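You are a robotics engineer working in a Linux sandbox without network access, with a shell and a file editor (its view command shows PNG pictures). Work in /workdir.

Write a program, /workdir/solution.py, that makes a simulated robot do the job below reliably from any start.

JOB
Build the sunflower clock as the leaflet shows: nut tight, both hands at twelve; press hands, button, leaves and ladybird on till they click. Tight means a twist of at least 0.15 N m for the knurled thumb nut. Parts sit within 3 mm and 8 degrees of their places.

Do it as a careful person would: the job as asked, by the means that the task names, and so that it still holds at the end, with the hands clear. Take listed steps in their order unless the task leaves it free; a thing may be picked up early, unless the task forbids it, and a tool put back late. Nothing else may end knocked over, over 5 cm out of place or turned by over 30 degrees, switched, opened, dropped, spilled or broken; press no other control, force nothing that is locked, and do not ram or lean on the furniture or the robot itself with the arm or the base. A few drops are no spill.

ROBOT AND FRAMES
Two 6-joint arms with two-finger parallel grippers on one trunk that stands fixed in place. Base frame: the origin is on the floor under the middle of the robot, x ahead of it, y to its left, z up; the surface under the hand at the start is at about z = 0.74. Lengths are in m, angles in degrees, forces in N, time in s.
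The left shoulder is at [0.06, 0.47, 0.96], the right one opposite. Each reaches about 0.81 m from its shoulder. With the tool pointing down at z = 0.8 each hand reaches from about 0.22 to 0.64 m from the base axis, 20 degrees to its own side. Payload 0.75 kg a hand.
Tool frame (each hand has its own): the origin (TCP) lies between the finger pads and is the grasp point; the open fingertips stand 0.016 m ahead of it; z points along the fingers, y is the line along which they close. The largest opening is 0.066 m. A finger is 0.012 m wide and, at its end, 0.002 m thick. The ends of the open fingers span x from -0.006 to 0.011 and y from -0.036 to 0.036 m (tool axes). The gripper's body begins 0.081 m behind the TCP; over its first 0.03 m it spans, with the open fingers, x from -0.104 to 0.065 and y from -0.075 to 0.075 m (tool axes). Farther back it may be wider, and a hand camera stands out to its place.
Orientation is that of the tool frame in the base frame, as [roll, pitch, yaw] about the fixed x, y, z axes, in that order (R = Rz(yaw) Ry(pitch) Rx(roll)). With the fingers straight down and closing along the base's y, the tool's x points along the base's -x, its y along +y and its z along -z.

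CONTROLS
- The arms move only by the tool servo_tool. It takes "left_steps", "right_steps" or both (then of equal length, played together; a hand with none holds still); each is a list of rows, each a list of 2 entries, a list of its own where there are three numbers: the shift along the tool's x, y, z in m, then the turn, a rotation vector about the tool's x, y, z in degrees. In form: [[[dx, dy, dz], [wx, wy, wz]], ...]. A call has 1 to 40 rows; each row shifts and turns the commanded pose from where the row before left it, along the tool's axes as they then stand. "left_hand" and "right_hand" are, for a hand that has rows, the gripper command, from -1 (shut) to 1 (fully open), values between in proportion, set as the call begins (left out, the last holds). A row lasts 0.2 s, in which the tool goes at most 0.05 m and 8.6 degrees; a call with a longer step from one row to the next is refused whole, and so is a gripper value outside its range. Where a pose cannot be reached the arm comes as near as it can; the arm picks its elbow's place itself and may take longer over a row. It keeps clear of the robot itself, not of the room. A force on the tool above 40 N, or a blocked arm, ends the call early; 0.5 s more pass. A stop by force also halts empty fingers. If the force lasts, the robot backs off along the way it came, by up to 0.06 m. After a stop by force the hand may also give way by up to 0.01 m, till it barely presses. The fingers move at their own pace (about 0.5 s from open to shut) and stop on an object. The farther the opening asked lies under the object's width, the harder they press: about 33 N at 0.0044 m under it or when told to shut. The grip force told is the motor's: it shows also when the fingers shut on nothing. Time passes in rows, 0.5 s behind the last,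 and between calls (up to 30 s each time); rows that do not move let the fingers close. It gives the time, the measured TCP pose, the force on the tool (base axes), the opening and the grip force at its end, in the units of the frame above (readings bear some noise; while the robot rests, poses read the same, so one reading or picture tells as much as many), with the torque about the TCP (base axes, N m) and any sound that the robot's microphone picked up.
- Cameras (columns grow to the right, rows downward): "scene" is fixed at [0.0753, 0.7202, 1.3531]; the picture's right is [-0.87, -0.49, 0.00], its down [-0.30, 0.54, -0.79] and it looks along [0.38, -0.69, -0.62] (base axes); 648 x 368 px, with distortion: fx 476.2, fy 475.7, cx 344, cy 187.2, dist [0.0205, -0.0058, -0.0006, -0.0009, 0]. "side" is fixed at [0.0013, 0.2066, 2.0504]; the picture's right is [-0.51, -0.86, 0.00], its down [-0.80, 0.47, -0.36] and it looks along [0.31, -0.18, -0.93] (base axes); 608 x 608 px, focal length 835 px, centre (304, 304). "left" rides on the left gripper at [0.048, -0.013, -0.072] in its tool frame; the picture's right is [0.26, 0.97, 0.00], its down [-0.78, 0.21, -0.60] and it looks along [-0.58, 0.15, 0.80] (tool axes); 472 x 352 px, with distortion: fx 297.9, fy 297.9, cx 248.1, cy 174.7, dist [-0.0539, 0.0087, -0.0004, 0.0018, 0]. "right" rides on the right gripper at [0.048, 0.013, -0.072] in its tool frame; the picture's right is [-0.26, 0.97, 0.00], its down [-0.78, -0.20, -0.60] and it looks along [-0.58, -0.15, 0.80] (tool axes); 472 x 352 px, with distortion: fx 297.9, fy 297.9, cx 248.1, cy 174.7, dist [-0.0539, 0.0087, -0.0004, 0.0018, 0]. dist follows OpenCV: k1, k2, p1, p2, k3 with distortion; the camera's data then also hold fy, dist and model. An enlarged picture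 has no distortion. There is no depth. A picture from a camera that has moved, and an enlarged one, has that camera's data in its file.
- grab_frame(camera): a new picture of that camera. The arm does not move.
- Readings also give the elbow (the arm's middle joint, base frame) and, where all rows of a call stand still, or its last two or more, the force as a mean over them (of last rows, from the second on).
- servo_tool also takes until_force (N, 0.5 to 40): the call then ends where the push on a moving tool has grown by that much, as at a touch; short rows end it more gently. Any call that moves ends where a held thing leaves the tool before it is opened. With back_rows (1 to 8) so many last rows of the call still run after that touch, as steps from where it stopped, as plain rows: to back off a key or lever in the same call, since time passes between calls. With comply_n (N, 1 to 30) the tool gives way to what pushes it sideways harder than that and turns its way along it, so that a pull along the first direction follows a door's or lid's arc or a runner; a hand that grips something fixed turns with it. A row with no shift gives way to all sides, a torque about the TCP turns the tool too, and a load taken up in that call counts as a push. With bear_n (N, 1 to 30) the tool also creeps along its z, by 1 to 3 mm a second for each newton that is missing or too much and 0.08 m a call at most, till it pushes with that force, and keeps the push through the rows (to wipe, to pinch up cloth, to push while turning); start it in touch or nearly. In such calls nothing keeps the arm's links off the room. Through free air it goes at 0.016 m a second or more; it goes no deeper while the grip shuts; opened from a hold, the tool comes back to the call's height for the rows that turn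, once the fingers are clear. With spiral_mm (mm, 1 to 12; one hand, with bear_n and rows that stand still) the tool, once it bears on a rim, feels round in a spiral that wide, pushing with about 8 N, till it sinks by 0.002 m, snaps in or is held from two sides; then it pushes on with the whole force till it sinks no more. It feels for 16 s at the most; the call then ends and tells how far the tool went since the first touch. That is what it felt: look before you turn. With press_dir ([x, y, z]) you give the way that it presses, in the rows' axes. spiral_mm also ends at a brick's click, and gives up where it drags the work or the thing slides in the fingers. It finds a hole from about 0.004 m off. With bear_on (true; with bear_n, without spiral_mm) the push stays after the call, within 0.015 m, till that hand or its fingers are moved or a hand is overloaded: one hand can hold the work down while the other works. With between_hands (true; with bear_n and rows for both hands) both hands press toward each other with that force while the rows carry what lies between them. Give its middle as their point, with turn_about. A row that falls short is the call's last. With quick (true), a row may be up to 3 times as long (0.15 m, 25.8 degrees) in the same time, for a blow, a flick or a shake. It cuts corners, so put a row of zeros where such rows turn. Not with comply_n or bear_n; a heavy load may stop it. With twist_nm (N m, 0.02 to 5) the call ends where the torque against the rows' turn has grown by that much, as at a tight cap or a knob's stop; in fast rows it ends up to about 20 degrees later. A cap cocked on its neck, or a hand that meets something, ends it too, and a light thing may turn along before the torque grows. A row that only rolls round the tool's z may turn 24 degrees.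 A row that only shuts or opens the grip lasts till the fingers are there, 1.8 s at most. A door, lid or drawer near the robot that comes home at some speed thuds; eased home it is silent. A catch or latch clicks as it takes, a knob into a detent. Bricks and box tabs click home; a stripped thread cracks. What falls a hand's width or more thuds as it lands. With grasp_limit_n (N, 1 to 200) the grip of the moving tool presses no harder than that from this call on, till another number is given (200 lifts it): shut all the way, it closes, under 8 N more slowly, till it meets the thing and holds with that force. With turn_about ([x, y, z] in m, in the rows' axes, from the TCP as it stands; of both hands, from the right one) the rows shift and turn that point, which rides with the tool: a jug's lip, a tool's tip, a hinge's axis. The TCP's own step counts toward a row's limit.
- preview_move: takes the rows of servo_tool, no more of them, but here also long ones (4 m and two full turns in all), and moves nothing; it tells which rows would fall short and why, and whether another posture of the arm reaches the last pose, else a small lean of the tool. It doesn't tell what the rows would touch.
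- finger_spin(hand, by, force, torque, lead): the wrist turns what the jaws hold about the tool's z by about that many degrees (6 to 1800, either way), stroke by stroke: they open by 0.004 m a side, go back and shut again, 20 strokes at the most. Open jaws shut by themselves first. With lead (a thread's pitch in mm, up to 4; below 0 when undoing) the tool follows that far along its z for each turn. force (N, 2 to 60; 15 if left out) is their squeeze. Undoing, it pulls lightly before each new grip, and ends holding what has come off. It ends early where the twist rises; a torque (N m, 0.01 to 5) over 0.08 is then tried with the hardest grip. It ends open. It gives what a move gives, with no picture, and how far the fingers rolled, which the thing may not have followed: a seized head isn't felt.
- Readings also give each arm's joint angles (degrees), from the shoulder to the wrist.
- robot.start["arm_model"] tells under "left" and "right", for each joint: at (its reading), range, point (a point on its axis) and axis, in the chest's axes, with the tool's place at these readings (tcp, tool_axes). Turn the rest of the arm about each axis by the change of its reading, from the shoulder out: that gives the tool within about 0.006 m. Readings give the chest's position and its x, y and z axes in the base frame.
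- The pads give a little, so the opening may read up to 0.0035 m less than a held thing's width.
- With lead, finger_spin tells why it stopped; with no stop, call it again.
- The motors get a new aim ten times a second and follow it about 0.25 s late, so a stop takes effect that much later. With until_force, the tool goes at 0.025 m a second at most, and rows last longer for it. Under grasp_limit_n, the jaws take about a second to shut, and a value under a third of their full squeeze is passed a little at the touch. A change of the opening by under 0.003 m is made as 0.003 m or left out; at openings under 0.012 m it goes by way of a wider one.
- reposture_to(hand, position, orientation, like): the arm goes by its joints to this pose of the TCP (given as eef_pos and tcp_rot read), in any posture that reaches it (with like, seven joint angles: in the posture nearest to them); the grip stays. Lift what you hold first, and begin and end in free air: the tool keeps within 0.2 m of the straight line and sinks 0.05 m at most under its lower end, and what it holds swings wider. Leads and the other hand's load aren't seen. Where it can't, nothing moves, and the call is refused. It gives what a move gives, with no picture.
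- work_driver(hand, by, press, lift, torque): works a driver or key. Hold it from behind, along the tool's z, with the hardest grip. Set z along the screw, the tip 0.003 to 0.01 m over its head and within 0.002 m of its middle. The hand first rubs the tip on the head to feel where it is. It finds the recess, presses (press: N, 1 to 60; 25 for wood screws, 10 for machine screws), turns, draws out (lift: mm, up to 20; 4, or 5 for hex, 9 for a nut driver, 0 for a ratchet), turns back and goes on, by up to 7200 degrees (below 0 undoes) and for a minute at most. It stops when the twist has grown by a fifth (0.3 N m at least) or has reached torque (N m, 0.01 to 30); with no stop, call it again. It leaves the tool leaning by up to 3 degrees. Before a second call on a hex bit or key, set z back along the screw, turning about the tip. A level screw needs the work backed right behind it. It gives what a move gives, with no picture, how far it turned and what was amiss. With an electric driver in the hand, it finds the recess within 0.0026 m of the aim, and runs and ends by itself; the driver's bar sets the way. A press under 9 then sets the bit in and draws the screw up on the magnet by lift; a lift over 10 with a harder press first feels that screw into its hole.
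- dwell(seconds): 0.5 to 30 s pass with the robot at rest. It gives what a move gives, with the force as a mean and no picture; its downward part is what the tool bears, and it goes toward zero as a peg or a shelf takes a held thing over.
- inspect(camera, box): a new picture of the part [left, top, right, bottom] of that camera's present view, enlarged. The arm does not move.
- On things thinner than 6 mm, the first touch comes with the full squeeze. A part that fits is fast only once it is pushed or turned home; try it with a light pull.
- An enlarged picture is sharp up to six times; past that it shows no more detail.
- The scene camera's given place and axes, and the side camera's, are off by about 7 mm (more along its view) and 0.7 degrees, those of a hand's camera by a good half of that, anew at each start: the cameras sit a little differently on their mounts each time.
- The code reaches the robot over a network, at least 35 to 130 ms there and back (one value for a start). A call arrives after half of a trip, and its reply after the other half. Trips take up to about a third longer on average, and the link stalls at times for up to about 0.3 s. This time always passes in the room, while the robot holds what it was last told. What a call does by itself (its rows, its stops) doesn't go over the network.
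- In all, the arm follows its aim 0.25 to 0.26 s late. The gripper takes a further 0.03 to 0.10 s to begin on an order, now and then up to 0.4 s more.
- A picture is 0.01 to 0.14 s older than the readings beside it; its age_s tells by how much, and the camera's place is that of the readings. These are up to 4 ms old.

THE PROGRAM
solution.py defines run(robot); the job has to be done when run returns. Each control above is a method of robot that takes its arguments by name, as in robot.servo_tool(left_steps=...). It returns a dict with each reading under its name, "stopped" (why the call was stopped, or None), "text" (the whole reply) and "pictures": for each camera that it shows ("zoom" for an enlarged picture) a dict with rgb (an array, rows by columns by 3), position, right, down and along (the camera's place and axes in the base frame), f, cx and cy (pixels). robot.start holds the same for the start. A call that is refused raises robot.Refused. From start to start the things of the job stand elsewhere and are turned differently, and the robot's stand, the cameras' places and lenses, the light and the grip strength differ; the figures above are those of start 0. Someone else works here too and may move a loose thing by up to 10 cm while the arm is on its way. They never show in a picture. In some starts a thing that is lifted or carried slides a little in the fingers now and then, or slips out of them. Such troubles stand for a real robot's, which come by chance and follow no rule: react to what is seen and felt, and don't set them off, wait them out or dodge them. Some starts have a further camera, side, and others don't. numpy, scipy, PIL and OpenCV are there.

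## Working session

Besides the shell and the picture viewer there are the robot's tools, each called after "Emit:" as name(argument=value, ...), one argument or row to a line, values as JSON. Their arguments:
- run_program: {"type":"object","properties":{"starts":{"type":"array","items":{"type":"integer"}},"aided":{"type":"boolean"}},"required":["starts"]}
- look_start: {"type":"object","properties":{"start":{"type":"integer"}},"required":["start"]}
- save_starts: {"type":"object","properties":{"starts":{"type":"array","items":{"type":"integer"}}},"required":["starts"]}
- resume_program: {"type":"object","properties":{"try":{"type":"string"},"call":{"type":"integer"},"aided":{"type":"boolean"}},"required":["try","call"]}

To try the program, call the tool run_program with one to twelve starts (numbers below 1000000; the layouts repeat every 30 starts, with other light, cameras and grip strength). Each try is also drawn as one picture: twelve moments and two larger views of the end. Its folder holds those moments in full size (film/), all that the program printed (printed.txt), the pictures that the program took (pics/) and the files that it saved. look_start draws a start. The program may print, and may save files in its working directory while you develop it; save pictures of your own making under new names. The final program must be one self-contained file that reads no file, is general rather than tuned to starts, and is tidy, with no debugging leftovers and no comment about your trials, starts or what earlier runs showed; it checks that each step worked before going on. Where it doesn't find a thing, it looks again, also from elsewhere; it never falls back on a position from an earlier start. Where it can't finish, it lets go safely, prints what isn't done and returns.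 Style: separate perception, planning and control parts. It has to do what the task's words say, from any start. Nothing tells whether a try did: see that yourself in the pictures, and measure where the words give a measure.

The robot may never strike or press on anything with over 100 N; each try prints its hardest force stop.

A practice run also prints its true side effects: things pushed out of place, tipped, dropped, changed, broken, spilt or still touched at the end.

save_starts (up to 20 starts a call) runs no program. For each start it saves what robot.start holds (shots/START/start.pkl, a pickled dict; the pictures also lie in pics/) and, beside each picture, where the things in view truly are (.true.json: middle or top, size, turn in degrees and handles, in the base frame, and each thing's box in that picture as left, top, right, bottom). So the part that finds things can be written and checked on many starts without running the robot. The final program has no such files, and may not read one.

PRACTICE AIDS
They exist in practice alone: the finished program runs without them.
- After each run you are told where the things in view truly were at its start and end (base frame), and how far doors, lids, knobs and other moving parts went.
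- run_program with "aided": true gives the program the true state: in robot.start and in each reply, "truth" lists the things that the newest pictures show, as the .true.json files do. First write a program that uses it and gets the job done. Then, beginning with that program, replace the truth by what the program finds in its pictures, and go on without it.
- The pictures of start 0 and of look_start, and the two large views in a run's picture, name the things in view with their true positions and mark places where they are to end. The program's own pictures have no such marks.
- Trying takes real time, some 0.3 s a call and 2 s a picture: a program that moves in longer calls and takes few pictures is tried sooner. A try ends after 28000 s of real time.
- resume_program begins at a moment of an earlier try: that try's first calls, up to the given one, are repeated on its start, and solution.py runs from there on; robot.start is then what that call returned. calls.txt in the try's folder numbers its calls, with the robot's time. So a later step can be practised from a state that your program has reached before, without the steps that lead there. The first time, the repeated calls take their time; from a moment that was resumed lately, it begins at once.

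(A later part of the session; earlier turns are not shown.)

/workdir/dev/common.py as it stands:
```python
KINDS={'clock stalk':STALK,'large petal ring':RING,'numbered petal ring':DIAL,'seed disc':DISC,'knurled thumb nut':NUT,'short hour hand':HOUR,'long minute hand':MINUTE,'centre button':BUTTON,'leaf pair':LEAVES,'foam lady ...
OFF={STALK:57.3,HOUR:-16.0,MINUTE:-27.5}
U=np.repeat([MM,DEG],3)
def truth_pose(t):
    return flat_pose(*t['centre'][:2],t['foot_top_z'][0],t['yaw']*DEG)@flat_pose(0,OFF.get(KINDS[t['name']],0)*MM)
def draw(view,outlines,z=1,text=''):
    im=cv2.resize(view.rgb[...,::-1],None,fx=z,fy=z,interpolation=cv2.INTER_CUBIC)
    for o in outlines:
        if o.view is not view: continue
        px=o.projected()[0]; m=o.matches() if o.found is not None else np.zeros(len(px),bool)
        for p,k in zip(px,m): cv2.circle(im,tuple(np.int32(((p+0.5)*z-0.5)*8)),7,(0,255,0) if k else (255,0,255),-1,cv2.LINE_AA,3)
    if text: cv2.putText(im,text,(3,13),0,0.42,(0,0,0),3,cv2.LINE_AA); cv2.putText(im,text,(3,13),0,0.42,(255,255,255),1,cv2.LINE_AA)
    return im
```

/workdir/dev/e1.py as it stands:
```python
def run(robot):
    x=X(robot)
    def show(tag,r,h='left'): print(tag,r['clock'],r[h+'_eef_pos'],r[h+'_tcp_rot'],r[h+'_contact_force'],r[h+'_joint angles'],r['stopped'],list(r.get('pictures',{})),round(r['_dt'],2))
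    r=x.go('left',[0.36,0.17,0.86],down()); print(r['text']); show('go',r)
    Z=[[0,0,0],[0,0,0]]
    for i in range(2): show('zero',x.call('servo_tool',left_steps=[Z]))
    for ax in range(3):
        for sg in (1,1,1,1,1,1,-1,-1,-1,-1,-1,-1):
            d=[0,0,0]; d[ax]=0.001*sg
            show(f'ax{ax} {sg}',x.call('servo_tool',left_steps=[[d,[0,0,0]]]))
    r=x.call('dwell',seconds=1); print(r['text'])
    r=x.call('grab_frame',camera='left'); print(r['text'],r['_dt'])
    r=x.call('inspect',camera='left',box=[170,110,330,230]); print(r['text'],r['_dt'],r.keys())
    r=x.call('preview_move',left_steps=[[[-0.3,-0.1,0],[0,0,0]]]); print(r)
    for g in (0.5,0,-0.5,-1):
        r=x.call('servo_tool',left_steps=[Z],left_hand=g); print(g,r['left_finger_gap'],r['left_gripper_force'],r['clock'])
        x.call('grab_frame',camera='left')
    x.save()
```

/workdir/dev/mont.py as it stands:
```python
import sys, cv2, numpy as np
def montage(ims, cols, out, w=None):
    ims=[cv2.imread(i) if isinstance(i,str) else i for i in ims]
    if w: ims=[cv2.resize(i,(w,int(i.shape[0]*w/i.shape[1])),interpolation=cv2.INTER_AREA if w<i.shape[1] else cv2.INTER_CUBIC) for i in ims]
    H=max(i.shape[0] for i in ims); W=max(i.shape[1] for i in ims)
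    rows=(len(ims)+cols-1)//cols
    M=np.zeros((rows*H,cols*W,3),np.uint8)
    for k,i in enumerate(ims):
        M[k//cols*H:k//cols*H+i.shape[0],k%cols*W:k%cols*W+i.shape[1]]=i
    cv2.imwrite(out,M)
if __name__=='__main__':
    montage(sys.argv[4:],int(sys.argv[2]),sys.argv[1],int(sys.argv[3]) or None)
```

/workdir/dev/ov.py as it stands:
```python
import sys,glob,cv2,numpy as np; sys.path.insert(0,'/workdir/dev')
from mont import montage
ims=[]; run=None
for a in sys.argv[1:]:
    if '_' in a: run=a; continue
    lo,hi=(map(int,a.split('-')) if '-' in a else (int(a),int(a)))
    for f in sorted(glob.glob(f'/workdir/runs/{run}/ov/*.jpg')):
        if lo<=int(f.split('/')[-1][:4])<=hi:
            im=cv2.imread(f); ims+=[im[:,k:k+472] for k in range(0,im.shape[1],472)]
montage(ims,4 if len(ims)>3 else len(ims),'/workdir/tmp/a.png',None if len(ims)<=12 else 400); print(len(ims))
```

```bash
cd /workdir && grep -E '!!' runs/029_start26/log.txt; cat dev/show.sh; cat dev/nw.py; cat tmp/e1.py | head -20
```

```text
[487] !! setback lower the numbered petal ring is lost from sight
#!/bin/bash
# usage: show.sh run from to [a|s]   a = all lines, s = short (no fit lines)
awk -F'[][]' -v a=$2 -v b=$3 '$2>=a && $2<=b' /workdir/runs/$1/log.txt | case "$4" in a) cat;; s) grep -v '  ~ ' | awk '!/  \. / || /STOP|heard|reach|bear_n/';; *) awk '!/  \. / || /STOP|heard|reach|bear_n/';; esac | sed 's/  */ /g; s/\[ /[/g; s/ \]/]/g' | cut -c1-${W:-170}
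import sys,json,pickle,glob; sys.path.insert(0,'/workdir/dev')
from lg import *; from mont import montage
for f in sorted(glob.glob('/workdir/src/*.py')): exec(compile(open(f).read(),f,'exec'))
exec(open('/workdir/dev/common.py').read())
np.set_printoptions(precision=2,suppress=True,linewidth=200)
def layout(s):
    T={}
    for f in glob.glob(f'/workdir/shots/{s%30}/pics/*.true.json'):
        d=json.load(open(f))
        for t in (d if isinstance(d,list) else d.get('things',d)): T[t['name']]=t
    return T
def undist(c):
    K=np.array([[c['f'],0,c['cx']-0.5],[0,c.get('fy',c['f']),c['cy']-0.5],[0,0,1]]); K2=K.copy(); K2[1,1]=c['f']
    d=dict(c); d['rgb']=cv2.undistort(c['rgb'],K,np.array(c['dist']),None,K2); return d
class Fake:
    Refused=KeyError
    def __init__(s,n): s.start=pickle.load(open(f'/workdir/shots/{n}/start.pkl','rb'))
exec(open('/workdir/dev/hook.py').read())
import os
Dev.log=sys.stdout; OVS=[]
def _overlay(fit,label): OVS.append(_picture(fit,label))
class Replay:
    Refused=KeyError
    def __init__(s,shots): s.shots=[dict(p,rgb=cv2.imdecode(p['rgb'],1)) for p in shots]; s.k=0
    def inspect(s,**kw): s.k+=1; return {'pictures':{'zoom':s.shots[s.k-1]}}
def record(path):
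    name,state,shots,truth=pickle.load(open(path,'rb')); r=Replay(shots); scene,a,k=loads(state,r)
    return name,scene,a,k,r,truth
def replay(path):
    name,scene,a,k,r,truth=record(path); return getattr(scene,name)(*a,**k),scene,a
def recs(run,pat='*'): return sorted(glob.glob(f'/workdir/runs/{run}/rec/{pat}.pkl'))
class Cropper:
    """Answers inspect from one recorded full picture."""
    def __init__(s): s.shot=None
    def inspect(s,camera,box):
        p=dict(s.shot); H,W=p['rgb'].shape[:2]; l,t,r,b=box; z=min(W/(r-l),H/(b-t))
        p['rgb']=cv2.warpAffine(p['rgb'],np.array([[z,0,(0.5-l)*z-0.5],[0,z,(0.5-t)*z-0.5]]),(int((r-l)*z),int((b-t)*z)),flags=cv2.INTER_CUBIC)
        p.update(f=p['f']*z,cx=(p['cx']-l)*z,cy=(p['cy']-t)*z); return {'pictures':{'zoom':p}}
import re
def sub(path, old, new, count=1):
    s = open(path).read()
    assert s.count(old) >= 1, (path, old)
    assert count != 1 or s.count(old) == 1, (path, old, s.count(old))
    open(path, 'w').write(s.replace(old, new))
def between(path, start, end, new):
    s = open(path).read()
    assert s.count(start) == 1, (path, start, s.count(start))
    a = s.index(start); b = s.index(end, a) if end else len(s)
    open(path, 'w').write(s[:a] + new + s[b:])
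H, K, T, C, S, N, P, A, J = ('/workdir/src/' + n + '.py' for n in '00_head 10_kit 20_track 22_colour 25_scene 30_kin 35_plan 40_arm 50_job'.split())
```

```bash
cd /workdir && W=230 dev/show.sh 029_start9 1409 1425 a | head -50; echo; W=200 dev/show.sh 029_start26 430 490 | head -90
```

```text
[1409] found stal 0.87/1 hour 0.91/2 minu 0.98/1 butt 0.86/1 leav 0.86/3 lady 0.94/3 offsets [1.7 0.2 0.3 -3.6 -1.7 3.6] [-1.1 -0.1 0.4 2.5 0.5 -0.1]
[1409] >> step thumb nut
[1409] >> place_stalk thumb nut
[1409] >> take stalk left tilt 0 cost 4.1
[1410] . repost l 0 {'hand': 'left', 'position': [0.2956412473475087, 0.49485052519501993, 1.0607153038602806], 'orientation': [-175.98913220852822, -9.06403391106554, 177.44004630067627], 'like': [-7.8797910838940926, -16.7276797
[1411] . servo_ l 19 t 1732.00 F [0.1, -0.4, 1.9] M [0.09, 0.04, -0.01] gap 65.60 
[1412] . servo_ l 2 {'left_hand': 0.45} t 1733.30 F [0.2, 1.1, 1.6] [0.13, 0.25, 1.61] M [-0.01, 0.02, -0.01] gap 48.10 
[1413] ~ sight_stalk 0.80 tries 1
[1414] . servo_ l 6 t 1735.40 F [1.6, -0.7, 2.5] M [0.13, 0.08, -0.01] gap 48.10 
[1415] . servo_ l 1 t 1736.20 F [-2.3, 3.4, 0.6] M [-0.14, -0.05, 0.03] gap 48.10 
[1415] settled [-0. 0.8 -0.4] 0.9
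[1416] ~ sight_stalk 0.76 tries 1
[1417] . servo_ l 3 t 1737.60 F [0.9, -0.9, 2.0] M [0.11, 0.06, -0.03] gap 48.10 
[1418] . servo_ l 6 t 1739.40 F [-0.6, 0.5, -2.1] M [-0.07, -0.05, 0.03] gap 48.10 
[1419] . servo_ l 1 t 1740.20 F [-0.3, 1.2, -2.0] M [-0.09, -0.09, 0.0] gap 48.10 
[1420] . servo_ l 1 t 1740.90 F [-0.7, 0.3, -2.1] M [-0.12, -0.08, 0.05] gap 48.10 
[1421] . servo_ l 1 t 1741.70 F [-1.4, 1.4, -0.1] M [-0.07, -0.11, 0.0] gap 48.10 
[1421] settled [0.7 0.1 -0.8] 0.3
[1422] ~ sight_stalk 0.75 tries 1
[1423] . servo_ l 2 {'left_hand': -1.0, 'grasp_limit_n': 200} t 1743.10 F [1.0, -0.7, 0.7] [0.08, 0.41, 0.04] M [0.16, 0.01, -0.04] gap 38.10 
[1423] !! setback take the fingers have missed the stalk
[1424] truth stalk [283.11 31.17 740.] 167.00 tilt 0 mine [281.35 34.9 740.] 166.40
[1424] truth thumb nut [0.07 0.19 56.] 49.0 tilt 0 age 0 mine [-0.24 0.06 55.78] -26.1 0.1
[1424] >> let_go left
[1425] . servo_ l 2 {'left_hand': 0.46} t 1744.30 F [0.8, -0.2, -0.1] [-0.08, -0.27, -0.3] M [0.09, 0.04, -0.04] gap 48.10 

[434] settled [0.1 -0. -0.2] 1.2
[436] ~ watch_numbered+stalk 0.61 0.74 0.74 0.46 tries 5
[436] at [-0.3 0.9 13.9 -1.1 -0.3 -0.6] h 46.9 corr [-0.4 -1. -0.8 -0. 0.5 0.1] [-0.7 -1.1 -1.4 -0.1 0.4 0.4]
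[439] ~ watch_numbered+stalk 0.62 0.63 0.71 0.35 tries 5
[439] at [0.6 2.5 9.6 -1.6 -0.1 -0.6] h 42.6 corr [-0.4 -1.1 -0.9 -0. 0.5 0.1] [-0.6 -1.2 -1.4 -0.1 0.3 0.4]
[439] >> aim 
[446] settled [0.4 -0.2 1.1] 0.6
[448] ~ watch_numbered+stalk 0.60 0.68 0.75 0.42 tries 5
[448] at [-0.5 0.7 16.1 -1.6 0.2 -0.] h 49.1 corr [-0.4 -1. -1. -0. 0.5 0.] [-0.5 -1.1 -1.8 -0.2 0.4 0.4]
[453] settled [0.1 -0.2 -1.3] 0.3
[455] ~ watch_numbered+stalk 0.61 0.70 0.73 0.47 tries 5
[455] at [-0.6 0.9 12.5 0.1 0.1 -0.1] h 45.5 corr [-0.4 -1.1 -0.7 -0.1 0.6 0.1] [-0.7 -1.2 -1.3 -0.1 0.3 0.4]
[457] settled [-0.4 0. -1.4] 0.3
[459] ~ watch_numbered+stalk 0.61 0.71 0.74 0.49 tries 5
[459] at [-0.2 0.3 13. 0. 0. -0.2] h 46.0 corr [-0.5 -1.1 -0.7 -0.1 0.6 0.] [-0.4 -1.2 -1.7 -0.2 0.4 0.4]
[462] ~ watch_numbered+stalk 0.44 0.69 0.64 0.36 tries 5
[462] at [1.3 1.7 7.2 -0.9 -0.5 0.4] h 40.2 corr [-0.5 -1.3 0.4 0. -0.1 0.2] [1. -1.5 1.4 0.4 0.1 0.1]
[462] gate 44 end
[462] >> lower
[465] ? FAILED watch_numbered+stalk 0.30 0.35 0.17 0.36 tries 5
[465] ? FAILED watch_numbered+stalk 0.26 0.55 tries 5
[465] ? FAILED watch_numbered+stalk 0.16 0.41 tries 5
[466] ~ sight_stalk 0.64 tries 1
[467] ~ sight_stalk 0.55 tries 2
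[469] ? FAILED watch_numbered+stalk 0.44 0.56 0.16 0.18 tries 9
[469] ~ watch_numbered+stalk 0.49 0.71 tries 9
[470] ~ sight_stalk 0.55 tries 2
[470] at [0.6 2.5 7.2 -7.9 0.7 -0.9] h 40.2 corr [-0.1 -0. -0.1 0.1 0.4 0.] [-0.9 -2.2 3.7 0.7 -0.1 0.1]
[473] ? FAILED watch_numbered+stalk 0.33 0.27 0.19 0.19 tries 5
[473] ? FAILED watch_numbered+stalk 0.32 0.54 tries 5
[473] ? FAILED watch_numbered+stalk 0.16 0.41 tries 5
[474] ~ sight_stalk 0.48 tries 3
[475] ~ sight_stalk 0.46 tries 3
[477] ? FAILED watch_numbered+stalk 0.34 0.32 0.23 0.19 tries 9
[477] ~ watch_numbered+stalk 0.51 0.48 tries 9
[478] ? FAILED sight_stalk 0.37 tries 3
[478] at [0.5 2.3 6.3 -6.7 3. -1.] h 39.3 corr [-0.1 -0. -0.2 -0.1 0.2 -0.] [-0. 0. -0. 0. 0. 0.]
[481] ? FAILED watch_numbered+stalk 0.37 0.38 0.22 0.20 tries 5
[481] ? FAILED watch_numbered+stalk 0.40 0.55 tries 5
[481] ? FAILED watch_numbered+stalk 0.20 0.29 tries 5
[482] ~ sight_stalk 0.47 tries 3
[483] ~ sight_stalk 0.52 tries 2
[485] ? FAILED watch_numbered+stalk 0.36 0.35 0.17 0.31 tries 9
[485] ? FAILED watch_numbered+stalk 0.44 0.50 tries 9
[485] ? FAILED watch_numbered+stalk 0.17 0.31 tries 9
[486] ~ sight_stalk 0.47 tries 3
[487] ? FAILED sight_stalk 0.25 tries 3
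[487] at [3. 8. -2.6 -0.2 0.1 0.2] h 30.4 corr [-0.6 -0. 1.3 -0.1 0.1 -0.] [0.3 -0. 1.2 0.1 1.4 -0.1]
[487] !! setback lower the numbered petal ring is lost from sight
[488] truth stalk [351.89 3.17 740.] -167.00 tilt 0 mine [355.05 12.45 740.] -166.56
[488] truth numbered petal ring [1.58 2.89 26.] 121.0 tilt 9 age 0 mine [-58.89 -0.43 -4.84] 103.0 157.2
[488] >> let_go left
[490] >> let_go right
```

```bash
cd /workdir && W=200 dev/show.sh 029_start26 405 466 a | grep -v '  ~ ' | head -90; python3 dev/ov.py 029_start26 459 462 465
```

```text
[406] ~ watch_numbered+stalk 0.62 0.74 0.72 0.47 tries 5
[406] at [0.4 0.8 13.4 -0.6 -0. 0.1] h 46.4 corr [-0.5 -1.2 -0.6 0. 0.4 0.1] [-0.7 -1.3 -1.4 -0.1 0.4 0.4]
[407] . servo_ r 7 t 476.00 F [-0.2, 0.5, 2.9] M [-0.07, 0.02, 0.01] gap 48.00 
[409] ~ watch_numbered+stalk 0.63 0.69 0.69 0.45 tries 5
[409] at [1.6 1.9 9.8 -0.7 -0.3 0.2] h 42.8 corr [-0.4 -1.1 -0.7 -0. 0.4 0.1] [-0.8 -1.3 -1.3 -0. 0.3 0.3]
[409] >> aim 
[410] . servo_ r 10 t 481.00 F [3.2, 4.8, -1.9] M [0.03, 0.05, -0.02] gap 48.00 
[411] . servo_ r 1 t 481.90 F [1.9, 3.4, -0.8] M [-0.13, 0.06, -0.04] gap 48.00 
[411] settled [0. 0.2 1.1] 1.5
[413] ~ watch_numbered+stalk 0.62 0.71 0.76 0.45 tries 5
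[413] at [-0.8 -0.3 16.6 -2.4 0.6 0.4] h 49.6 corr [-0.6 -1. -0.9 -0. 0.5 0.1] [-0.6 -1.2 -1.6 -0.1 0.4 0.4]
[414] . servo_ r 2 t 485.30 F [-4.5, -5.6, 0.8] M [0.16, -0.06, -0.03] gap 48.00 
[415] . servo_ r 1 t 486.10 F [2.6, 3.1, -0.7] M [-0.13, 0.04, 0.02] gap 48.00 
[416] . servo_ r 1 t 487.00 F [2.2, 2.7, -1.5] M [0.05, -0.04, -0.01] gap 48.00 
[417] . servo_ r 1 t 487.90 F [0.8, -0.1, -0.9] M [0.11, -0.04, -0.02] gap 48.00 
[418] . servo_ r 1 t 488.70 F [-0.8, 0.3, -1.2] M [-0.09, 0.11, -0.05] gap 48.00 
[419] . servo_ r 1 t 489.60 F [0.1, 0.0, 0.0] M [-0.14, 0.03, 0.02] gap 48.00 
[419] settled [0.1 0.3 0.7] 0.7
[421] ~ watch_numbered+stalk 0.62 0.67 0.75 0.52 tries 4
[421] at [-0.3 0.6 14.6 -0.6 -0.3 -0.4] h 47.6 corr [-0.4 -1.1 -0.8 -0. 0.5 0.1] [-0.7 -1.1 -1.5 -0.1 0.4 0.4]
[422] . servo_ r 1 t 492.30 F [1.7, 4.9, -0.8] M [-0.11, 0.07, 0.05] gap 48.00 
[423] . servo_ r 1 t 493.10 F [0.6, 0.7, -0.5] M [0.12, -0.03, 0.0] gap 48.00 
[423] settled [-0.3 -0.4 0.2] 0.7
[425] ~ watch_numbered+stalk 0.62 0.71 0.75 0.47 tries 5
[425] at [0. 1.2 14.2 -0.5 -0.3 -0.5] h 47.2 corr [-0.4 -1. -0.7 -0. 0.5 0.1] [-0.8 -1.1 -1.4 -0.1 0.4 0.4]
[426] . servo_ r 1 t 496.50 F [0.2, 2.3, -0.7] M [-0.17, 0.01, 0.01] gap 48.00 
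[427] . servo_ r 1 t 497.30 F [1.9, 1.3, -1.4] M [0.01, 0.04, -0.04] gap 48.00 
[427] settled [-0.1 0.2 0.5] 0.8
[429] ~ watch_numbered+stalk 0.58 0.77 0.75 0.45 tries 5
[429] at [-0.4 0.2 14.8 -0.8 -0.1 -0.3] h 47.8 corr [-0.6 -1. -0.7 -0. 0.5 0.] [-0.8 -1.1 -1.5 -0.1 0.4 0.4]
[430] . servo_ r 1 t 500.70 F [2.8, 4.4, -0.8] M [-0.14, 0.04, 0.01] gap 48.00 
[431] . servo_ r 1 t 501.60 F [0.6, 1.5, -1.2] M [0.06, 0.0, -0.06] gap 48.00 
[432] . servo_ r 1 t 502.50 F [-0.1, 0.8, 0.2] M [-0.04, 0.01, 0.02] gap 48.00 
[433] . servo_ r 1 t 503.30 F [1.5, 1.8, -0.4] M [-0.17, 0.05, 0.01] gap 48.00 
[434] . servo_ r 1 t 504.20 F [0.1, -0.6, -1.0] M [0.14, -0.04, 0.0] gap 48.00 
[434] settled [0.1 -0. -0.2] 1.2
[436] ~ watch_numbered+stalk 0.61 0.74 0.74 0.46 tries 5
[436] at [-0.3 0.9 13.9 -1.1 -0.3 -0.6] h 46.9 corr [-0.4 -1. -0.8 -0. 0.5 0.1] [-0.7 -1.1 -1.4 -0.1 0.4 0.4]
[437] . servo_ r 8 t 508.80 F [1.3, 2.1, 3.8] M [0.0, 0.05, -0.02] gap 48.00 
[439] ~ watch_numbered+stalk 0.62 0.63 0.71 0.35 tries 5
[439] at [0.6 2.5 9.6 -1.6 -0.1 -0.6] h 42.6 corr [-0.4 -1.1 -0.9 -0. 0.5 0.1] [-0.6 -1.2 -1.4 -0.1 0.3 0.4]
[439] >> aim 
[440] . servo_ r 10 t 514.00 F [1.5, 2.1, -2.6] M [0.12, -0.08, -0.03] gap 48.00 
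[441] . servo_ r 2 t 515.00 F [-3.8, -5.7, 1.6] M [0.11, -0.03, -0.05] gap 48.00 
[442] . servo_ r 1 t 515.90 F [1.7, 2.4, -0.6] M [-0.13, 0.03, 0.04] gap 48.00 
[443] . servo_ r 1 t 516.70 F [2.8, 4.0, -0.4] M [0.02, -0.07, 0.02] gap 48.00 
[444] . servo_ r 1 t 517.60 F [1.0, 1.6, -1.6] M [0.07, 0.02, 0.0] gap 48.00 
[445] . servo_ r 1 t 518.40 F [3.1, 3.6, -1.5] M [-0.08, 0.1, -0.02] gap 48.00 
[446] . servo_ r 1 t 519.30 F [1.7, 2.1, -1.8] M [0.13, -0.05, 0.01] gap 48.00 
[446] settled [0.4 -0.2 1.1] 0.6
[448] ~ watch_numbered+stalk 0.60 0.68 0.75 0.42 tries 5
[448] at [-0.5 0.7 16.1 -1.6 0.2 -0.] h 49.1 corr [-0.4 -1. -1. -0. 0.5 0.] [-0.5 -1.1 -1.8 -0.2 0.4 0.4]
[449] . servo_ r 2 t 522.70 F [-3.2, -6.2, -0.7] M [0.14, -0.03, 0.0] gap 48.00 
[450] . servo_ r 1 t 523.50 F [2.9, 4.0, -0.9] M [-0.13, 0.02, 0.04] gap 48.00 
[451] . servo_ r 1 t 524.30 F [1.2, 2.4, -1.3] M [0.07, -0.06, 0.01] gap 48.00 
[452] . servo_ r 1 t 525.30 F [0.7, 0.8, -0.2] M [-0.1, 0.14, -0.04] gap 48.00 
[453] . servo_ r 1 t 526.10 F [1.0, 0.9, -0.7] M [-0.08, 0.07, -0.05] gap 48.00 
[453] settled [0.1 -0.2 -1.3] 0.3
[455] ~ watch_numbered+stalk 0.61 0.70 0.73 0.47 tries 5
[455] at [-0.6 0.9 12.5 0.1 0.1 -0.1] h 45.5 corr [-0.4 -1.1 -0.7 -0.1 0.6 0.1] [-0.7 -1.2 -1.3 -0.1 0.3 0.4]
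[456] . servo_ r 1 t 529.40 F [2.4, 3.7, -0.6] M [-0.15, 0.03, 0.0] gap 48.00 
[457] . servo_ r 1 t 530.40 F [1.5, 2.9, -1.3] M [0.07, -0.02, 0.01] gap 48.00 
[457] settled [-0.4 0. -1.4] 0.3
[459] ~ watch_numbered+stalk 0.61 0.71 0.74 0.49 tries 5
[459] at [-0.2 0.3 13. 0. 0. -0.2] h 46.0 corr [-0.5 -1.1 -0.7 -0.1 0.6 0.] [-0.4 -1.2 -1.7 -0.2 0.4 0.4]
[460] . servo_ r 7 t 534.70 F [0.5, -0.4, 2.1] M [-0.02, 0.03, 0.01] gap 48.00 
[462] ~ watch_numbered+stalk 0.44 0.69 0.64 0.36 tries 5
[462] at [1.3 1.7 7.2 -0.9 -0.5 0.4] h 40.2 corr [-0.5 -1.3 0.4 0. -0.1 0.2] [1. -1.5 1.4 0.4 0.1 0.1]
[462] gate 44 end
[462] >> lower
[463] . servo_ r 1 t 537.90 F [-3.1, -5.5, 2.3] M [-0.01, 0.1, 0.01] gap 47.80 
[465] ? FAILED watch_numbered+stalk 0.30 0.35 0.17 0.36 tries 5
[465] ? FAILED watch_numbered+stalk 0.26 0.55 tries 5
[465] ? FAILED watch_numbered+stalk 0.16 0.41 tries 5
[466] ~ sight_stalk 0.64 tries 1
8
```

View /workdir/tmp/a.png

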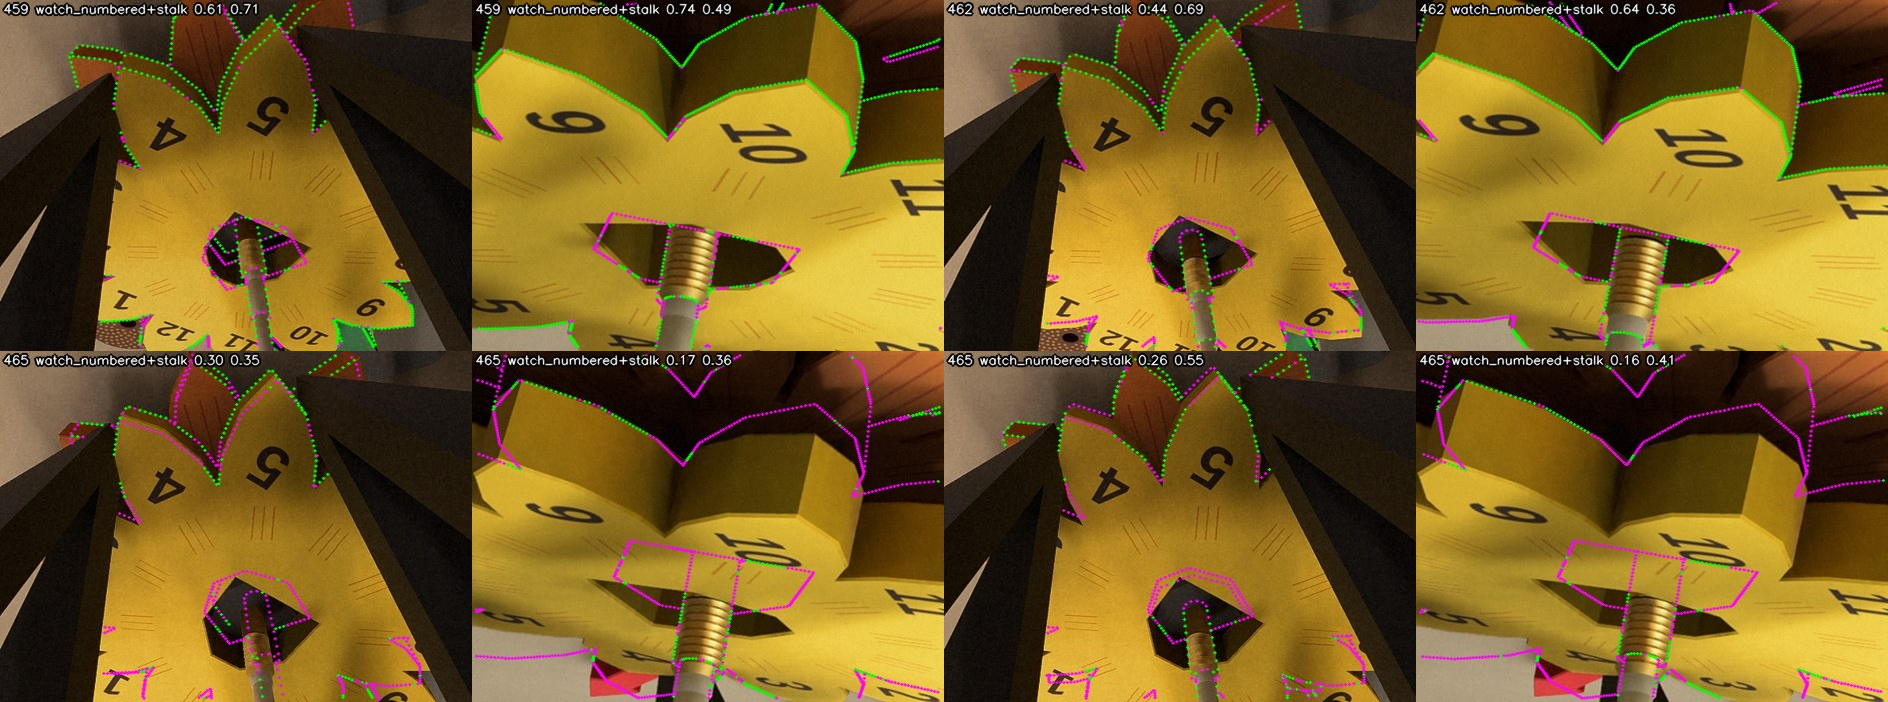

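```bash
cd /workdir && cat tmp/n1.py; python3 tmp/n1.py 029_start2 029_start12 029_start22 029_start26 029_start3 029_start13 2>&1 | cut -c1-220; grep -n 'twist_nm' runs/029_start9/log.txt | cut -c1-260 | head -16
```

```text
import re,sys,glob
for run in sys.argv[1:]:
    L=open(f'/workdir/runs/{run}/log.txt').read().split('\n'); out=[]; nut=settled=gap=None
    for l in L:
        if '   nut [' in l: nut=re.findall(r'\[([^\]]*)\]',l)[1:]
        if 'settled' in l: settled=re.findall(r'\[([^\]]*)\]',l)[1]
        if "_hand': -1" in l: gap=re.search(r'gap ([\d.]+)',l)[1]
        if 'twist_nm' in l:
            m=re.search(r'F (\[.*?\]).*M (\[.*?\]) gap ([\d.]+)',l); st=re.search(r'row (\d+).*?: the (\w+)',l)
            out.append(f"z{nut[0].split()[2]} g{float(gap):.1f}>{float(m[3]):.1f} Mz{eval(m[2])[2]}"+(f" STOP{st[1]}{st[2]} F{m[1]} miss[{' '.join(settled.split())}]" if st else ''))
    print(run,len(out),' | '.join(out[-3:] if len(out)<16 else out[7:11]))
029_start2 9 z57.3 g25.2>25.2 Mz0.01 | z56.5 g25.2>25.2 Mz0.04 | z56.5 g25.2>25.2 Mz-0.16 STOP17torque F[2.1, 5.5, 0.8] miss[0.2 -0.5 -0.]
029_start12 9 z56.9 g25.5>25.5 Mz-0.01 | z56.5 g25.5>25.5 Mz0.13 | z55.8 g25.5>25.5 Mz-0.13 STOP12torque F[-0.2, 0.0, -0.1] miss[0.2 0.9 -0.5]
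029_start22 9 z57.2 g25.1>25.1 Mz0.02 | z56.6 g25.1>25.1 Mz0.06 | z56.4 g25.4>25.4 Mz-0.14 STOP14torque F[2.7, 3.9, 3.9] miss[-0.8 -0.6 -0.2]
029_start26 9 z57.3 g25.2>25.2 Mz0.04 | z56.5 g25.2>25.2 Mz0.04 | z55.7 g25.2>25.2 Mz-0.26 STOP9torque F[-1.5, -3.6, 0.6] miss[0.5 0.7 0.]
029_start3 9 z57. g25.8>25.6 Mz-0.01 | z56.2 g25.6>25.6 Mz0.17 | z55.8 g25.6>25.6 Mz-0.22 STOP10torque F[0.3, 0.3, 0.1] miss[-0.1 -0.1 1.]
029_start13 9 z57. g25.2>25.2 Mz0.05 | z56.6 g25.2>25.2 Mz0.13 | z55.7 g25.2>25.2 Mz-0.19 STOP11torque F[1.8, 1.9, 0.2] miss[-0.7 -0.2 -0.2]
586:[553]   . servo_ r 37 {'twist_nm': 0.25} t 595.60 F [-0.1, 1.1, -0.2]  M [-0.03, 0.02, 0.03] gap 26.20  
600:[565]   . servo_ r 37 {'twist_nm': 0.25} t 623.00 F [-1.3, -0.7, -4.3]  M [0.16, -0.14, 0.04] gap 25.70  
615:[577]   . servo_ r 36 {'twist_nm': 0.25} t 647.00 F [-1.5, -1.5, 0.3]  M [0.05, -0.07, 0.06] gap 26.00  
626:[586]   . servo_ r 37 {'twist_nm': 0.25} t 670.60 F [-2.2, -1.9, -0.1]  M [0.1, -0.04, -0.01] gap 25.70  
636:[594]   . servo_ r 37 {'twist_nm': 0.25} t 691.80 F [-1.5, -2.9, -1.1]  M [0.2, -0.15, 0.03] gap 26.00  
649:[605]   . servo_ r 37 {'twist_nm': 0.25} t 716.40 F [0.0, 0.0, -0.1]  M [-0.07, -0.06, 0.0] gap 25.70  
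659:[613]   . servo_ r 36 {'twist_nm': 0.25} t 736.50 F [0.2, -1.3, -0.4]  M [-0.02, -0.06, 0.03] gap 25.70  
668:[620]   . servo_ r 37 {'twist_nm': 0.25} t 756.90 F [-2.8, -4.9, -0.3]  M [0.2, -0.08, 0.09] gap 25.70  
678:[628]   . servo_ r 37 {'twist_nm': 0.25} t 779.50 F [1.6, 0.9, 1.3]  M [-0.17, 0.04, 0.0] gap 0.00 STOP stopped in row 22 (right hand): the held thing left the tool; the commanded pose is now the measured one stopped in row 22 (right hand): the held thing 
702:[649]   . servo_ r 36 {'twist_nm': 0.25} t 808.40 F [-1.3, -5.8, 3.2]  M [0.07, -0.06, 0.05] gap 17.90 STOP stopped in row 20 (right hand): the torque grew by the amount asked; the commanded pose is now the measured one stopped in row 20 (right hand): the 
718:[662]   . servo_ r 36 {'twist_nm': 0.25} t 826.80 F [1.0, 1.4, 0.4]  M [-0.11, 0.0, -0.01] gap 0.00 STOP stopped in row 6 (right hand): the held thing left the tool; the commanded pose is now the measured one stopped in row 6 (right hand): the held thing l
738:[679]   . servo_ r 36 {'twist_nm': 0.25} t 846.30 F [0.9, 1.1, 0.1]  M [-0.13, 0.04, 0.03] gap 0.00 STOP stopped in row 6 (right hand): the held thing left the tool; the commanded pose is now the measured one stopped in row 6 (right hand): the held thing l
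757:[695]   . servo_ r 36 {'twist_nm': 0.25} t 863.60 F [1.9, 2.2, 1.1]  M [-0.14, 0.03, -0.01] gap 0.00 STOP stopped in row 7 (right hand): the held thing left the tool; the commanded pose is now the measured one stopped in row 7 (right hand): the held thing 
773:[708]   . servo_ r 36 {'twist_nm': 0.25} t 881.40 F [1.2, 1.8, 2.1]  M [-0.16, 0.07, 0.04] gap 0.00 STOP stopped in row 11 (right hand): the held thing left the tool; the commanded pose is now the measured one stopped in row 11 (right hand): the held thing
789:[721]   . servo_ r 36 {'twist_nm': 0.25} t 897.90 F [1.0, 2.1, 1.7]  M [-0.12, 0.02, 0.0] gap 0.00 STOP stopped in row 7 (right hand): the held thing left the tool; the commanded pose is now the measured one stopped in row 7 (right hand): the held thing le
809:[738]   . servo_ r 36 {'twist_nm': 0.25} t 915.90 F [1.3, 1.1, -0.1]  M [-0.13, 0.0, -0.01] gap 0.00 STOP stopped in row 7 (right hand): the held thing left the tool; the commanded pose is now the measured one stopped in row 7 (right hand): the held thing 
```

```bash
cd /workdir && cat src/20_track.py
```

```text
# =============================================================================
# Perception: fitting shapes to the edges in pictures
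# =============================================================================

class Frame:
    """A pose relative to a parent frame. An anchor is a pose that the frame is known to stay near."""

    def __init__(self, local, parent=None):
        self.local, self.parent, self.anchor = local, parent, None

    def world(self):
        return self.local if self.parent is None else self.parent.world() @ self.local

    def chain(self):
        return [self] + (self.parent.chain() if self.parent else [])

    def attach(self, parent):
        """Makes the frame ride on another one, or on none, from where it is."""
        self.local = self.world() if parent is None else inverse(parent.world()) @ self.world()
        self.parent, self.anchor = parent, None


class Body:
    """Solids that ride on a frame."""

    def __init__(self, solids, frame):
        self.solids, self.frame = solids, frame
        self.hull = np.vstack([solid.hull_points() for solid in solids])
        self.middle = (self.hull.min(0) + self.hull.max(0)) / 2
        self.radius = norm(self.hull - self.middle).max()

    def world_hull(self):
        return apply(self.frame.world(), self.hull)

    def hides(self, points, eye):
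        """Which of the world points the body hides from the eye."""
        to_body = inverse(self.frame.world())
        points, eye = apply(to_body, points), apply(to_body, eye)
        near = np.flatnonzero(norm(np.cross(unit(points - eye), self.middle - eye)) < self.radius)
        result = np.zeros(len(points), bool)
        if len(near):
            result[near] = np.any([solid.hides(points[near], eye) for solid in self.solids], axis=0)
        return result


def balance(normals):
    """Weights, summing to one, under which edges of a rare direction count as much as those of a common one."""
    weights = (normals @ np.linalg.inv(normals.T @ normals + 15 * np.eye(2)) * normals).sum(1)
    return weights / max(weights.sum(), 1e-9)


def hidden(points, eye, bodies):
    return np.any([body.hides(points, eye) for body in bodies], axis=0)


class View:
    """An enlarged picture, which has no distortion, and the frame of the camera that took it."""

    def __init__(self, picture, frame):
        self.rgb = np.asarray(picture['rgb'])
        self.image = cv2.GaussianBlur(self.rgb.astype(np.float32), (0, 0), 0.7)
        self.focal = float(picture['f'])
        self.centre = np.array([picture['cx'], picture['cy']], float) - 0.5
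        self.size = np.array(self.rgb.shape[1::-1])
        self.frame = frame
        self.fields = {}

    def eye(self):
        return self.frame.world()[:3, 3]

    def project(self, points):
        local = apply(inverse(self.frame.world()), points)
        return self.centre + self.focal * local[..., :2] / np.maximum(local[..., 2:], 1e-3)

    def inside(self, pixels, margin=0):
        return ((pixels >= margin) & (pixels <= self.size - 1 - margin)).all(-1)

    def scale_at(self, point):
        """Pixels per metre."""
        return self.focal / max(norm(point - self.eye()), 0.03)

    def sample(self, pixels):
        pixels = np.ascontiguousarray(pixels, np.float32)
        return cv2.remap(self.image, pixels[..., 0], pixels[..., 1], cv2.INTER_LINEAR, borderMode=cv2.BORDER_REPLICATE)

    def edge_fields(self, shrink, border):
        """For eight directions, how clearly each pixel of the shrunk picture lies on an edge across that direction."""
        if (shrink, border) not in self.fields:
            image = cv2.resize(self.image, None, fx=1 / shrink, fy=1 / shrink, interpolation=cv2.INTER_AREA)
            image = cv2.GaussianBlur(image, (0, 0), 0.8)
            dx, dy = (cv2.Sobel(image, cv2.CV_32F, a, 1 - a, scale=1 / 8) for a in (1, 0))
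            xx, xy, yy = (dx * dx).sum(2), (dx * dy).sum(2), (dy * dy).sum(2)
            fields = []
            for angle in np.arange(8) * np.pi / 8:
                across = np.cos(angle) ** 2 * xx + np.sin(2 * angle) * xy + np.sin(angle) ** 2 * yy
                field = across / (xx + yy + 1) * np.sqrt(np.maximum(across, 0) / (xx + yy + 150))
                fields.append(np.pad(np.float32(field), border))
            self.fields[shrink, border] = fields
        return self.fields[shrink, border]

    def best_place(self, pixels, normals, reach, zoom, spin):
        """The points as they lie best on edges, when shifted by up to reach pixels, zoomed and spun by up to that much."""
        shrink = max(1.5, round(reach / 18, 1))
        span = int(np.ceil(reach / shrink))
        fields = self.edge_fields(shrink, 2 * span)
        every = max(1, len(pixels) // 120)
        angles, weights = np.arctan2(normals[::every, 1], normals[::every, 0]), balance(normals)[::every]
        bins = np.round(angles / np.pi * len(fields)).astype(int) % len(fields)
        middle = pixels.mean(0)
        spokes = (pixels - middle) @ [1, 1j]
        pitch = 2.5 * shrink / np.abs(spokes).max()
        grid = np.arange(-span, span + 1) / span
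        nearness = 1 - 0.1 * (grid[:, None] ** 2 + grid ** 2)
        trials = []
        for a, b in itertools.product(*(np.linspace(-1, 1, 2 * n + 1) if n else [0] for n in
                                        (min(round(zoom / pitch), 5), min(round(spin / pitch), 5)))):
            moved = spokes * np.exp(a * zoom + 1j * b * spin)
            moved = middle + np.c_[moved.real, moved.imag]
            cells = np.round((moved[::every] + 0.5) / shrink - 0.5).astype(int) + span
            cells = np.clip(cells, 0, np.array(fields[0].shape[::-1]) - 2 * span - 1)
            windows = np.array([fields[k][y:y + 2 * span + 1, x:x + 2 * span + 1] for k, (x, y) in zip(bins, cells)])
            total = nearness * np.tensordot(np.float32(weights), windows, 1)
            y, x = np.unravel_index(total.argmax(), total.shape)
            trials.append((total.max() * (1 - 0.05 * (a * a + b * b)), moved + (np.array([x, y]) - span) * shrink))
        return max(trials, key=lambda trial: trial[0])[1]


class Outline:
    """The edge points of one body that one view shows, and where the picture has them."""
    SPACING = 4.0
    MIN_CONTRAST = 3.5

    def __init__(self, view, body, hiders):
        self.view, self.body = view, body
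        pose, eye = body.frame.world(), view.eye()
        self.scale = view.scale_at(apply(pose, body.middle))
        spacing = max(self.SPACING / self.scale, 0.3 * MM)
        edges = [solid.edges(apply(inverse(pose), eye), spacing) for solid in body.solids]
        points, tangents = (np.vstack(e) for e in zip(*edges))
        world = apply(pose, points)
        self.kept = np.flatnonzero(view.inside(view.project(world), 3))
        self.kept = self.kept[~hidden(world[self.kept], eye, hiders)]
        self.points, self.tangents = points[self.kept], tangents[self.kept]
        self.targets = self.normals = self.found = None

    def projected(self):
        pose = self.body.frame.world()
        pixels = self.view.project(apply(pose, self.points))
        ways = unit(self.view.project(apply(pose, self.points + 1e-4 * self.tangents)) - pixels)
        return pixels, ways[:, ::-1] * [1, -1]

    def search(self, reach):
        """Looks along each normal, so many pixels far, for the nearest clear edge that runs the right way."""
        pixels, self.normals = self.projected()
        offsets = np.arange(-np.ceil(reach) - 2, np.ceil(reach) + 2.1, 0.5)
        lines = pixels[:, None] + offsets[None, :, None] * self.normals[:, None]
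        sideways = 1.2 * (self.normals[:, ::-1] * [1, -1])[:, None]
        left, middle, right = (self.view.sample(lines + k * sideways) for k in (-1, 0, 1))
        profile = (left + middle + right) / 3
        across = norm(profile[:, 4:] - profile[:, :-4]) / 2
        lengthwise = norm(right - left)[:, 2:-2] / 2.4
        offsets = offsets[2:-2]
        before, peak, after = across[:, :-2], across[:, 1:-1], across[:, 2:]
        good = (peak >= before) & (peak > after) & (peak > self.MIN_CONTRAST) & (lengthwise[:, 1:-1] < 0.6 * peak + 1)
        merit = good * np.sqrt(np.minimum(peak, 30)) * np.exp(-(offsets[1:-1] / reach) ** 2)
        rows, best = np.arange(len(pixels)), merit.argmax(1)
        before, peak, after = before[rows, best], peak[rows, best], after[rows, best]
        offset = offsets[1:-1][best] + 0.25 * (before - after) / np.minimum(before - 2 * peak + after, -1e-6)
        self.found = merit[rows, best] > 0
        self.targets = pixels + np.where(self.found, offset, 0)[:, None] * self.normals

    def residuals(self):
        pixels = self.view.project(apply(self.body.frame.world(), self.points))
        return ((self.targets - pixels) * self.normals).sum(1)

    def jacobians(self, free):
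        """For each free frame, how far a step of it moves the points along their normals, in pixels."""
        camera = self.view.frame.world()
        world = apply(self.body.frame.world(), self.points)
        local = apply(inverse(camera), world)
        depth = local[:, 2:]
        pull = np.c_[self.normals, -(self.normals * local[:, :2]).sum(1, keepdims=True) / depth]
        pull = pull * self.view.focal / depth @ camera[:3, :3].T
        on_body, on_camera = self.body.frame.chain(), self.view.frame.chain()
        for frame in on_body + on_camera:
            sign = (frame in on_body) - (frame in on_camera)
            if sign and frame in free:
                pose = frame.world()
                yield frame, sign * np.c_[pull @ pose[:3, :3], np.cross(world - pose[:3, 3], pull) @ pose[:3, :3]]

    def noise(self):
        """How far off, in pixels, a rightly matched point may lie."""
        return np.hypot(0.5, 0.05 * MM * self.scale)

    def matches(self):
        return self.found & (np.abs(self.residuals()) < 2 * self.noise())


class Fit:
    """Moves free frames until the edges of the tracked bodies lie on those in the views.

    The bodies come in groups that keep together. Each free frame has a slack: how far it may be from its anchor, or
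    else from where it was, in mm and degrees along its own axes.
    """

    def __init__(self, views, groups, hiders, slack):
        self.views, self.groups, self.hiders = views, groups, hiders
        self.before = {frame: frame.local for frame in slack}
        self.priors = {frame: frame.local if frame.anchor is None else frame.anchor for frame in slack}
        self.slots = {frame: slice(6 * k, 6 * k + 6) for k, frame in enumerate(slack)}
        self.stiffness = np.concatenate([np.repeat([MM, DEG], 3) * slack[frame] for frame in slack]) ** -2.0
        self.outlines = []

    def visible(self, views, bodies):
        outlines = [Outline(view, body, self.hiders) for view in views for body in bodies]
        return [outline for outline in outlines if len(outline.points) >= 6]

    def catch(self, reach, spin=4 * DEG):
        """Brings each group within a few pixels of where the views show it, from that far off."""
        caught, farthest = [], 0
        for view, group in itertools.product(self.views, self.groups):
            outlines = self.visible([view], group)
            if sum(len(outline.points) for outline in outlines) < 20:
                continue
            pixels, normals = (np.vstack(values) for values in zip(*(outline.projected() for outline in outlines)))
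            reach_pixels = reach * outlines[0].scale
            targets = view.best_place(pixels, normals, reach_pixels, reach_pixels / view.focal, spin)
            farthest = max(farthest, norm(targets - pixels).max())
            for outline in outlines:
                count = len(outline.points)
                outline.normals, outline.found = outline.projected()[1], np.ones(count, bool)
                outline.targets, targets = targets[:count], targets[count:]
            caught += outlines
        for softness in np.geomspace(farthest + 3, 3, 5):
            self.step(caught, softness)
        return self

    def refine(self, reaches=(10, 6, 3, 2)):
        """Searches for the edges, so many pixels far in each round, and closes in on them."""
        for reach in reaches:
            self.outlines = self.visible(self.views, sum(self.groups, []))
            for outline in self.outlines:
                outline.search(max(reach, 3 * outline.noise()))
            for softness in (reach / 2, reach / 3, reach / 4):
                self.step(self.outlines, softness)
        return self

    def solve(self, reach, spin=4 * DEG, starts=()):
        """Tries from where things are expected and from the starts, then from farther off, till every view bears
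        every group out. A start gives other poses to some frames. The best try stays.
        """
        tries = []
        for begins, far, enough in ((({}, *starts), 0, 0.62), (({},), reach, 0.5), (({},), 2 * reach, 0)):
            for begin in begins:
                self.place({**self.before, **begin})
                if far:
                    self.catch(far, spin)
                shares = self.refine((9, 6, 3, 2)).shares() or [0]
                merit = (np.mean(shares) + min(shares)) / 2 - 0.02 * bool(tries)
                tries.append((merit, min(shares), {frame: frame.local for frame in self.before}, self.outlines))
            _, worst, poses, self.outlines = max(tries, key=lambda attempt: attempt[0])
            if worst >= enough:
                break
        self.place(poses)
        return self

    def step(self, outlines, softness):
        """One robust Gauss-Newton step."""
        normal = np.diag(self.stiffness)
        gradient = -self.stiffness * np.concatenate([step_between(p, frame.local) for frame, p in self.priors.items()])
        for outline in outlines:
            residuals = outline.residuals()
            spread = max(outline.noise(), softness)
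            weights = outline.found / (1 + (residuals / (1.5 * spread)) ** 2) ** 2 / (2 * min(spread, 3)) ** 2
            rows = np.zeros((len(residuals), len(gradient)))
            for frame, block in outline.jacobians(self.slots):
                rows[:, self.slots[frame]] = block
            normal += rows.T @ (rows * weights[:, None])
            gradient += rows.T @ (weights * residuals)
        step = np.linalg.solve(normal, gradient)
        for frame, slot in self.slots.items():
            frame.local = nudge(frame.local, step[slot])

    def support(self, group, view):
        """The share of the group's edge points that the view bears out, and their number."""
        outlines = [outline for outline in self.outlines if outline.body in group and outline.view is view]
        if not outlines:
            return 0.0, 0
        matches = np.concatenate([outline.matches() for outline in outlines])
        return matches @ balance(np.vstack([outline.normals for outline in outlines])), len(matches)

    def shares(self):
        supports = [self.support(group, view) for view, group in itertools.product(self.views, self.groups)]
        return [share for share, count in supports if count >= 30]

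    def agreement(self, group):
        """How well the views bear the group out; little where they hardly show it."""
        shares, counts = np.array([self.support(group, view) for view in self.views]).T
        weights = np.minimum(counts, 100)
        return shares @ weights / max(weights.sum(), 20)

    def keep(self, least=0.5):
        """Whether the pictures bear out every group; if not, the frames go back to where they were."""
        kept = (all(self.agreement(group) >= least for group in self.groups)
                and all(share >= 0.6 * least for share in self.shares()))
        if not kept:
            self.place(self.before)
        return kept

    @staticmethod
    def place(poses):
        for frame, pose in poses.items():
            frame.local = pose
```

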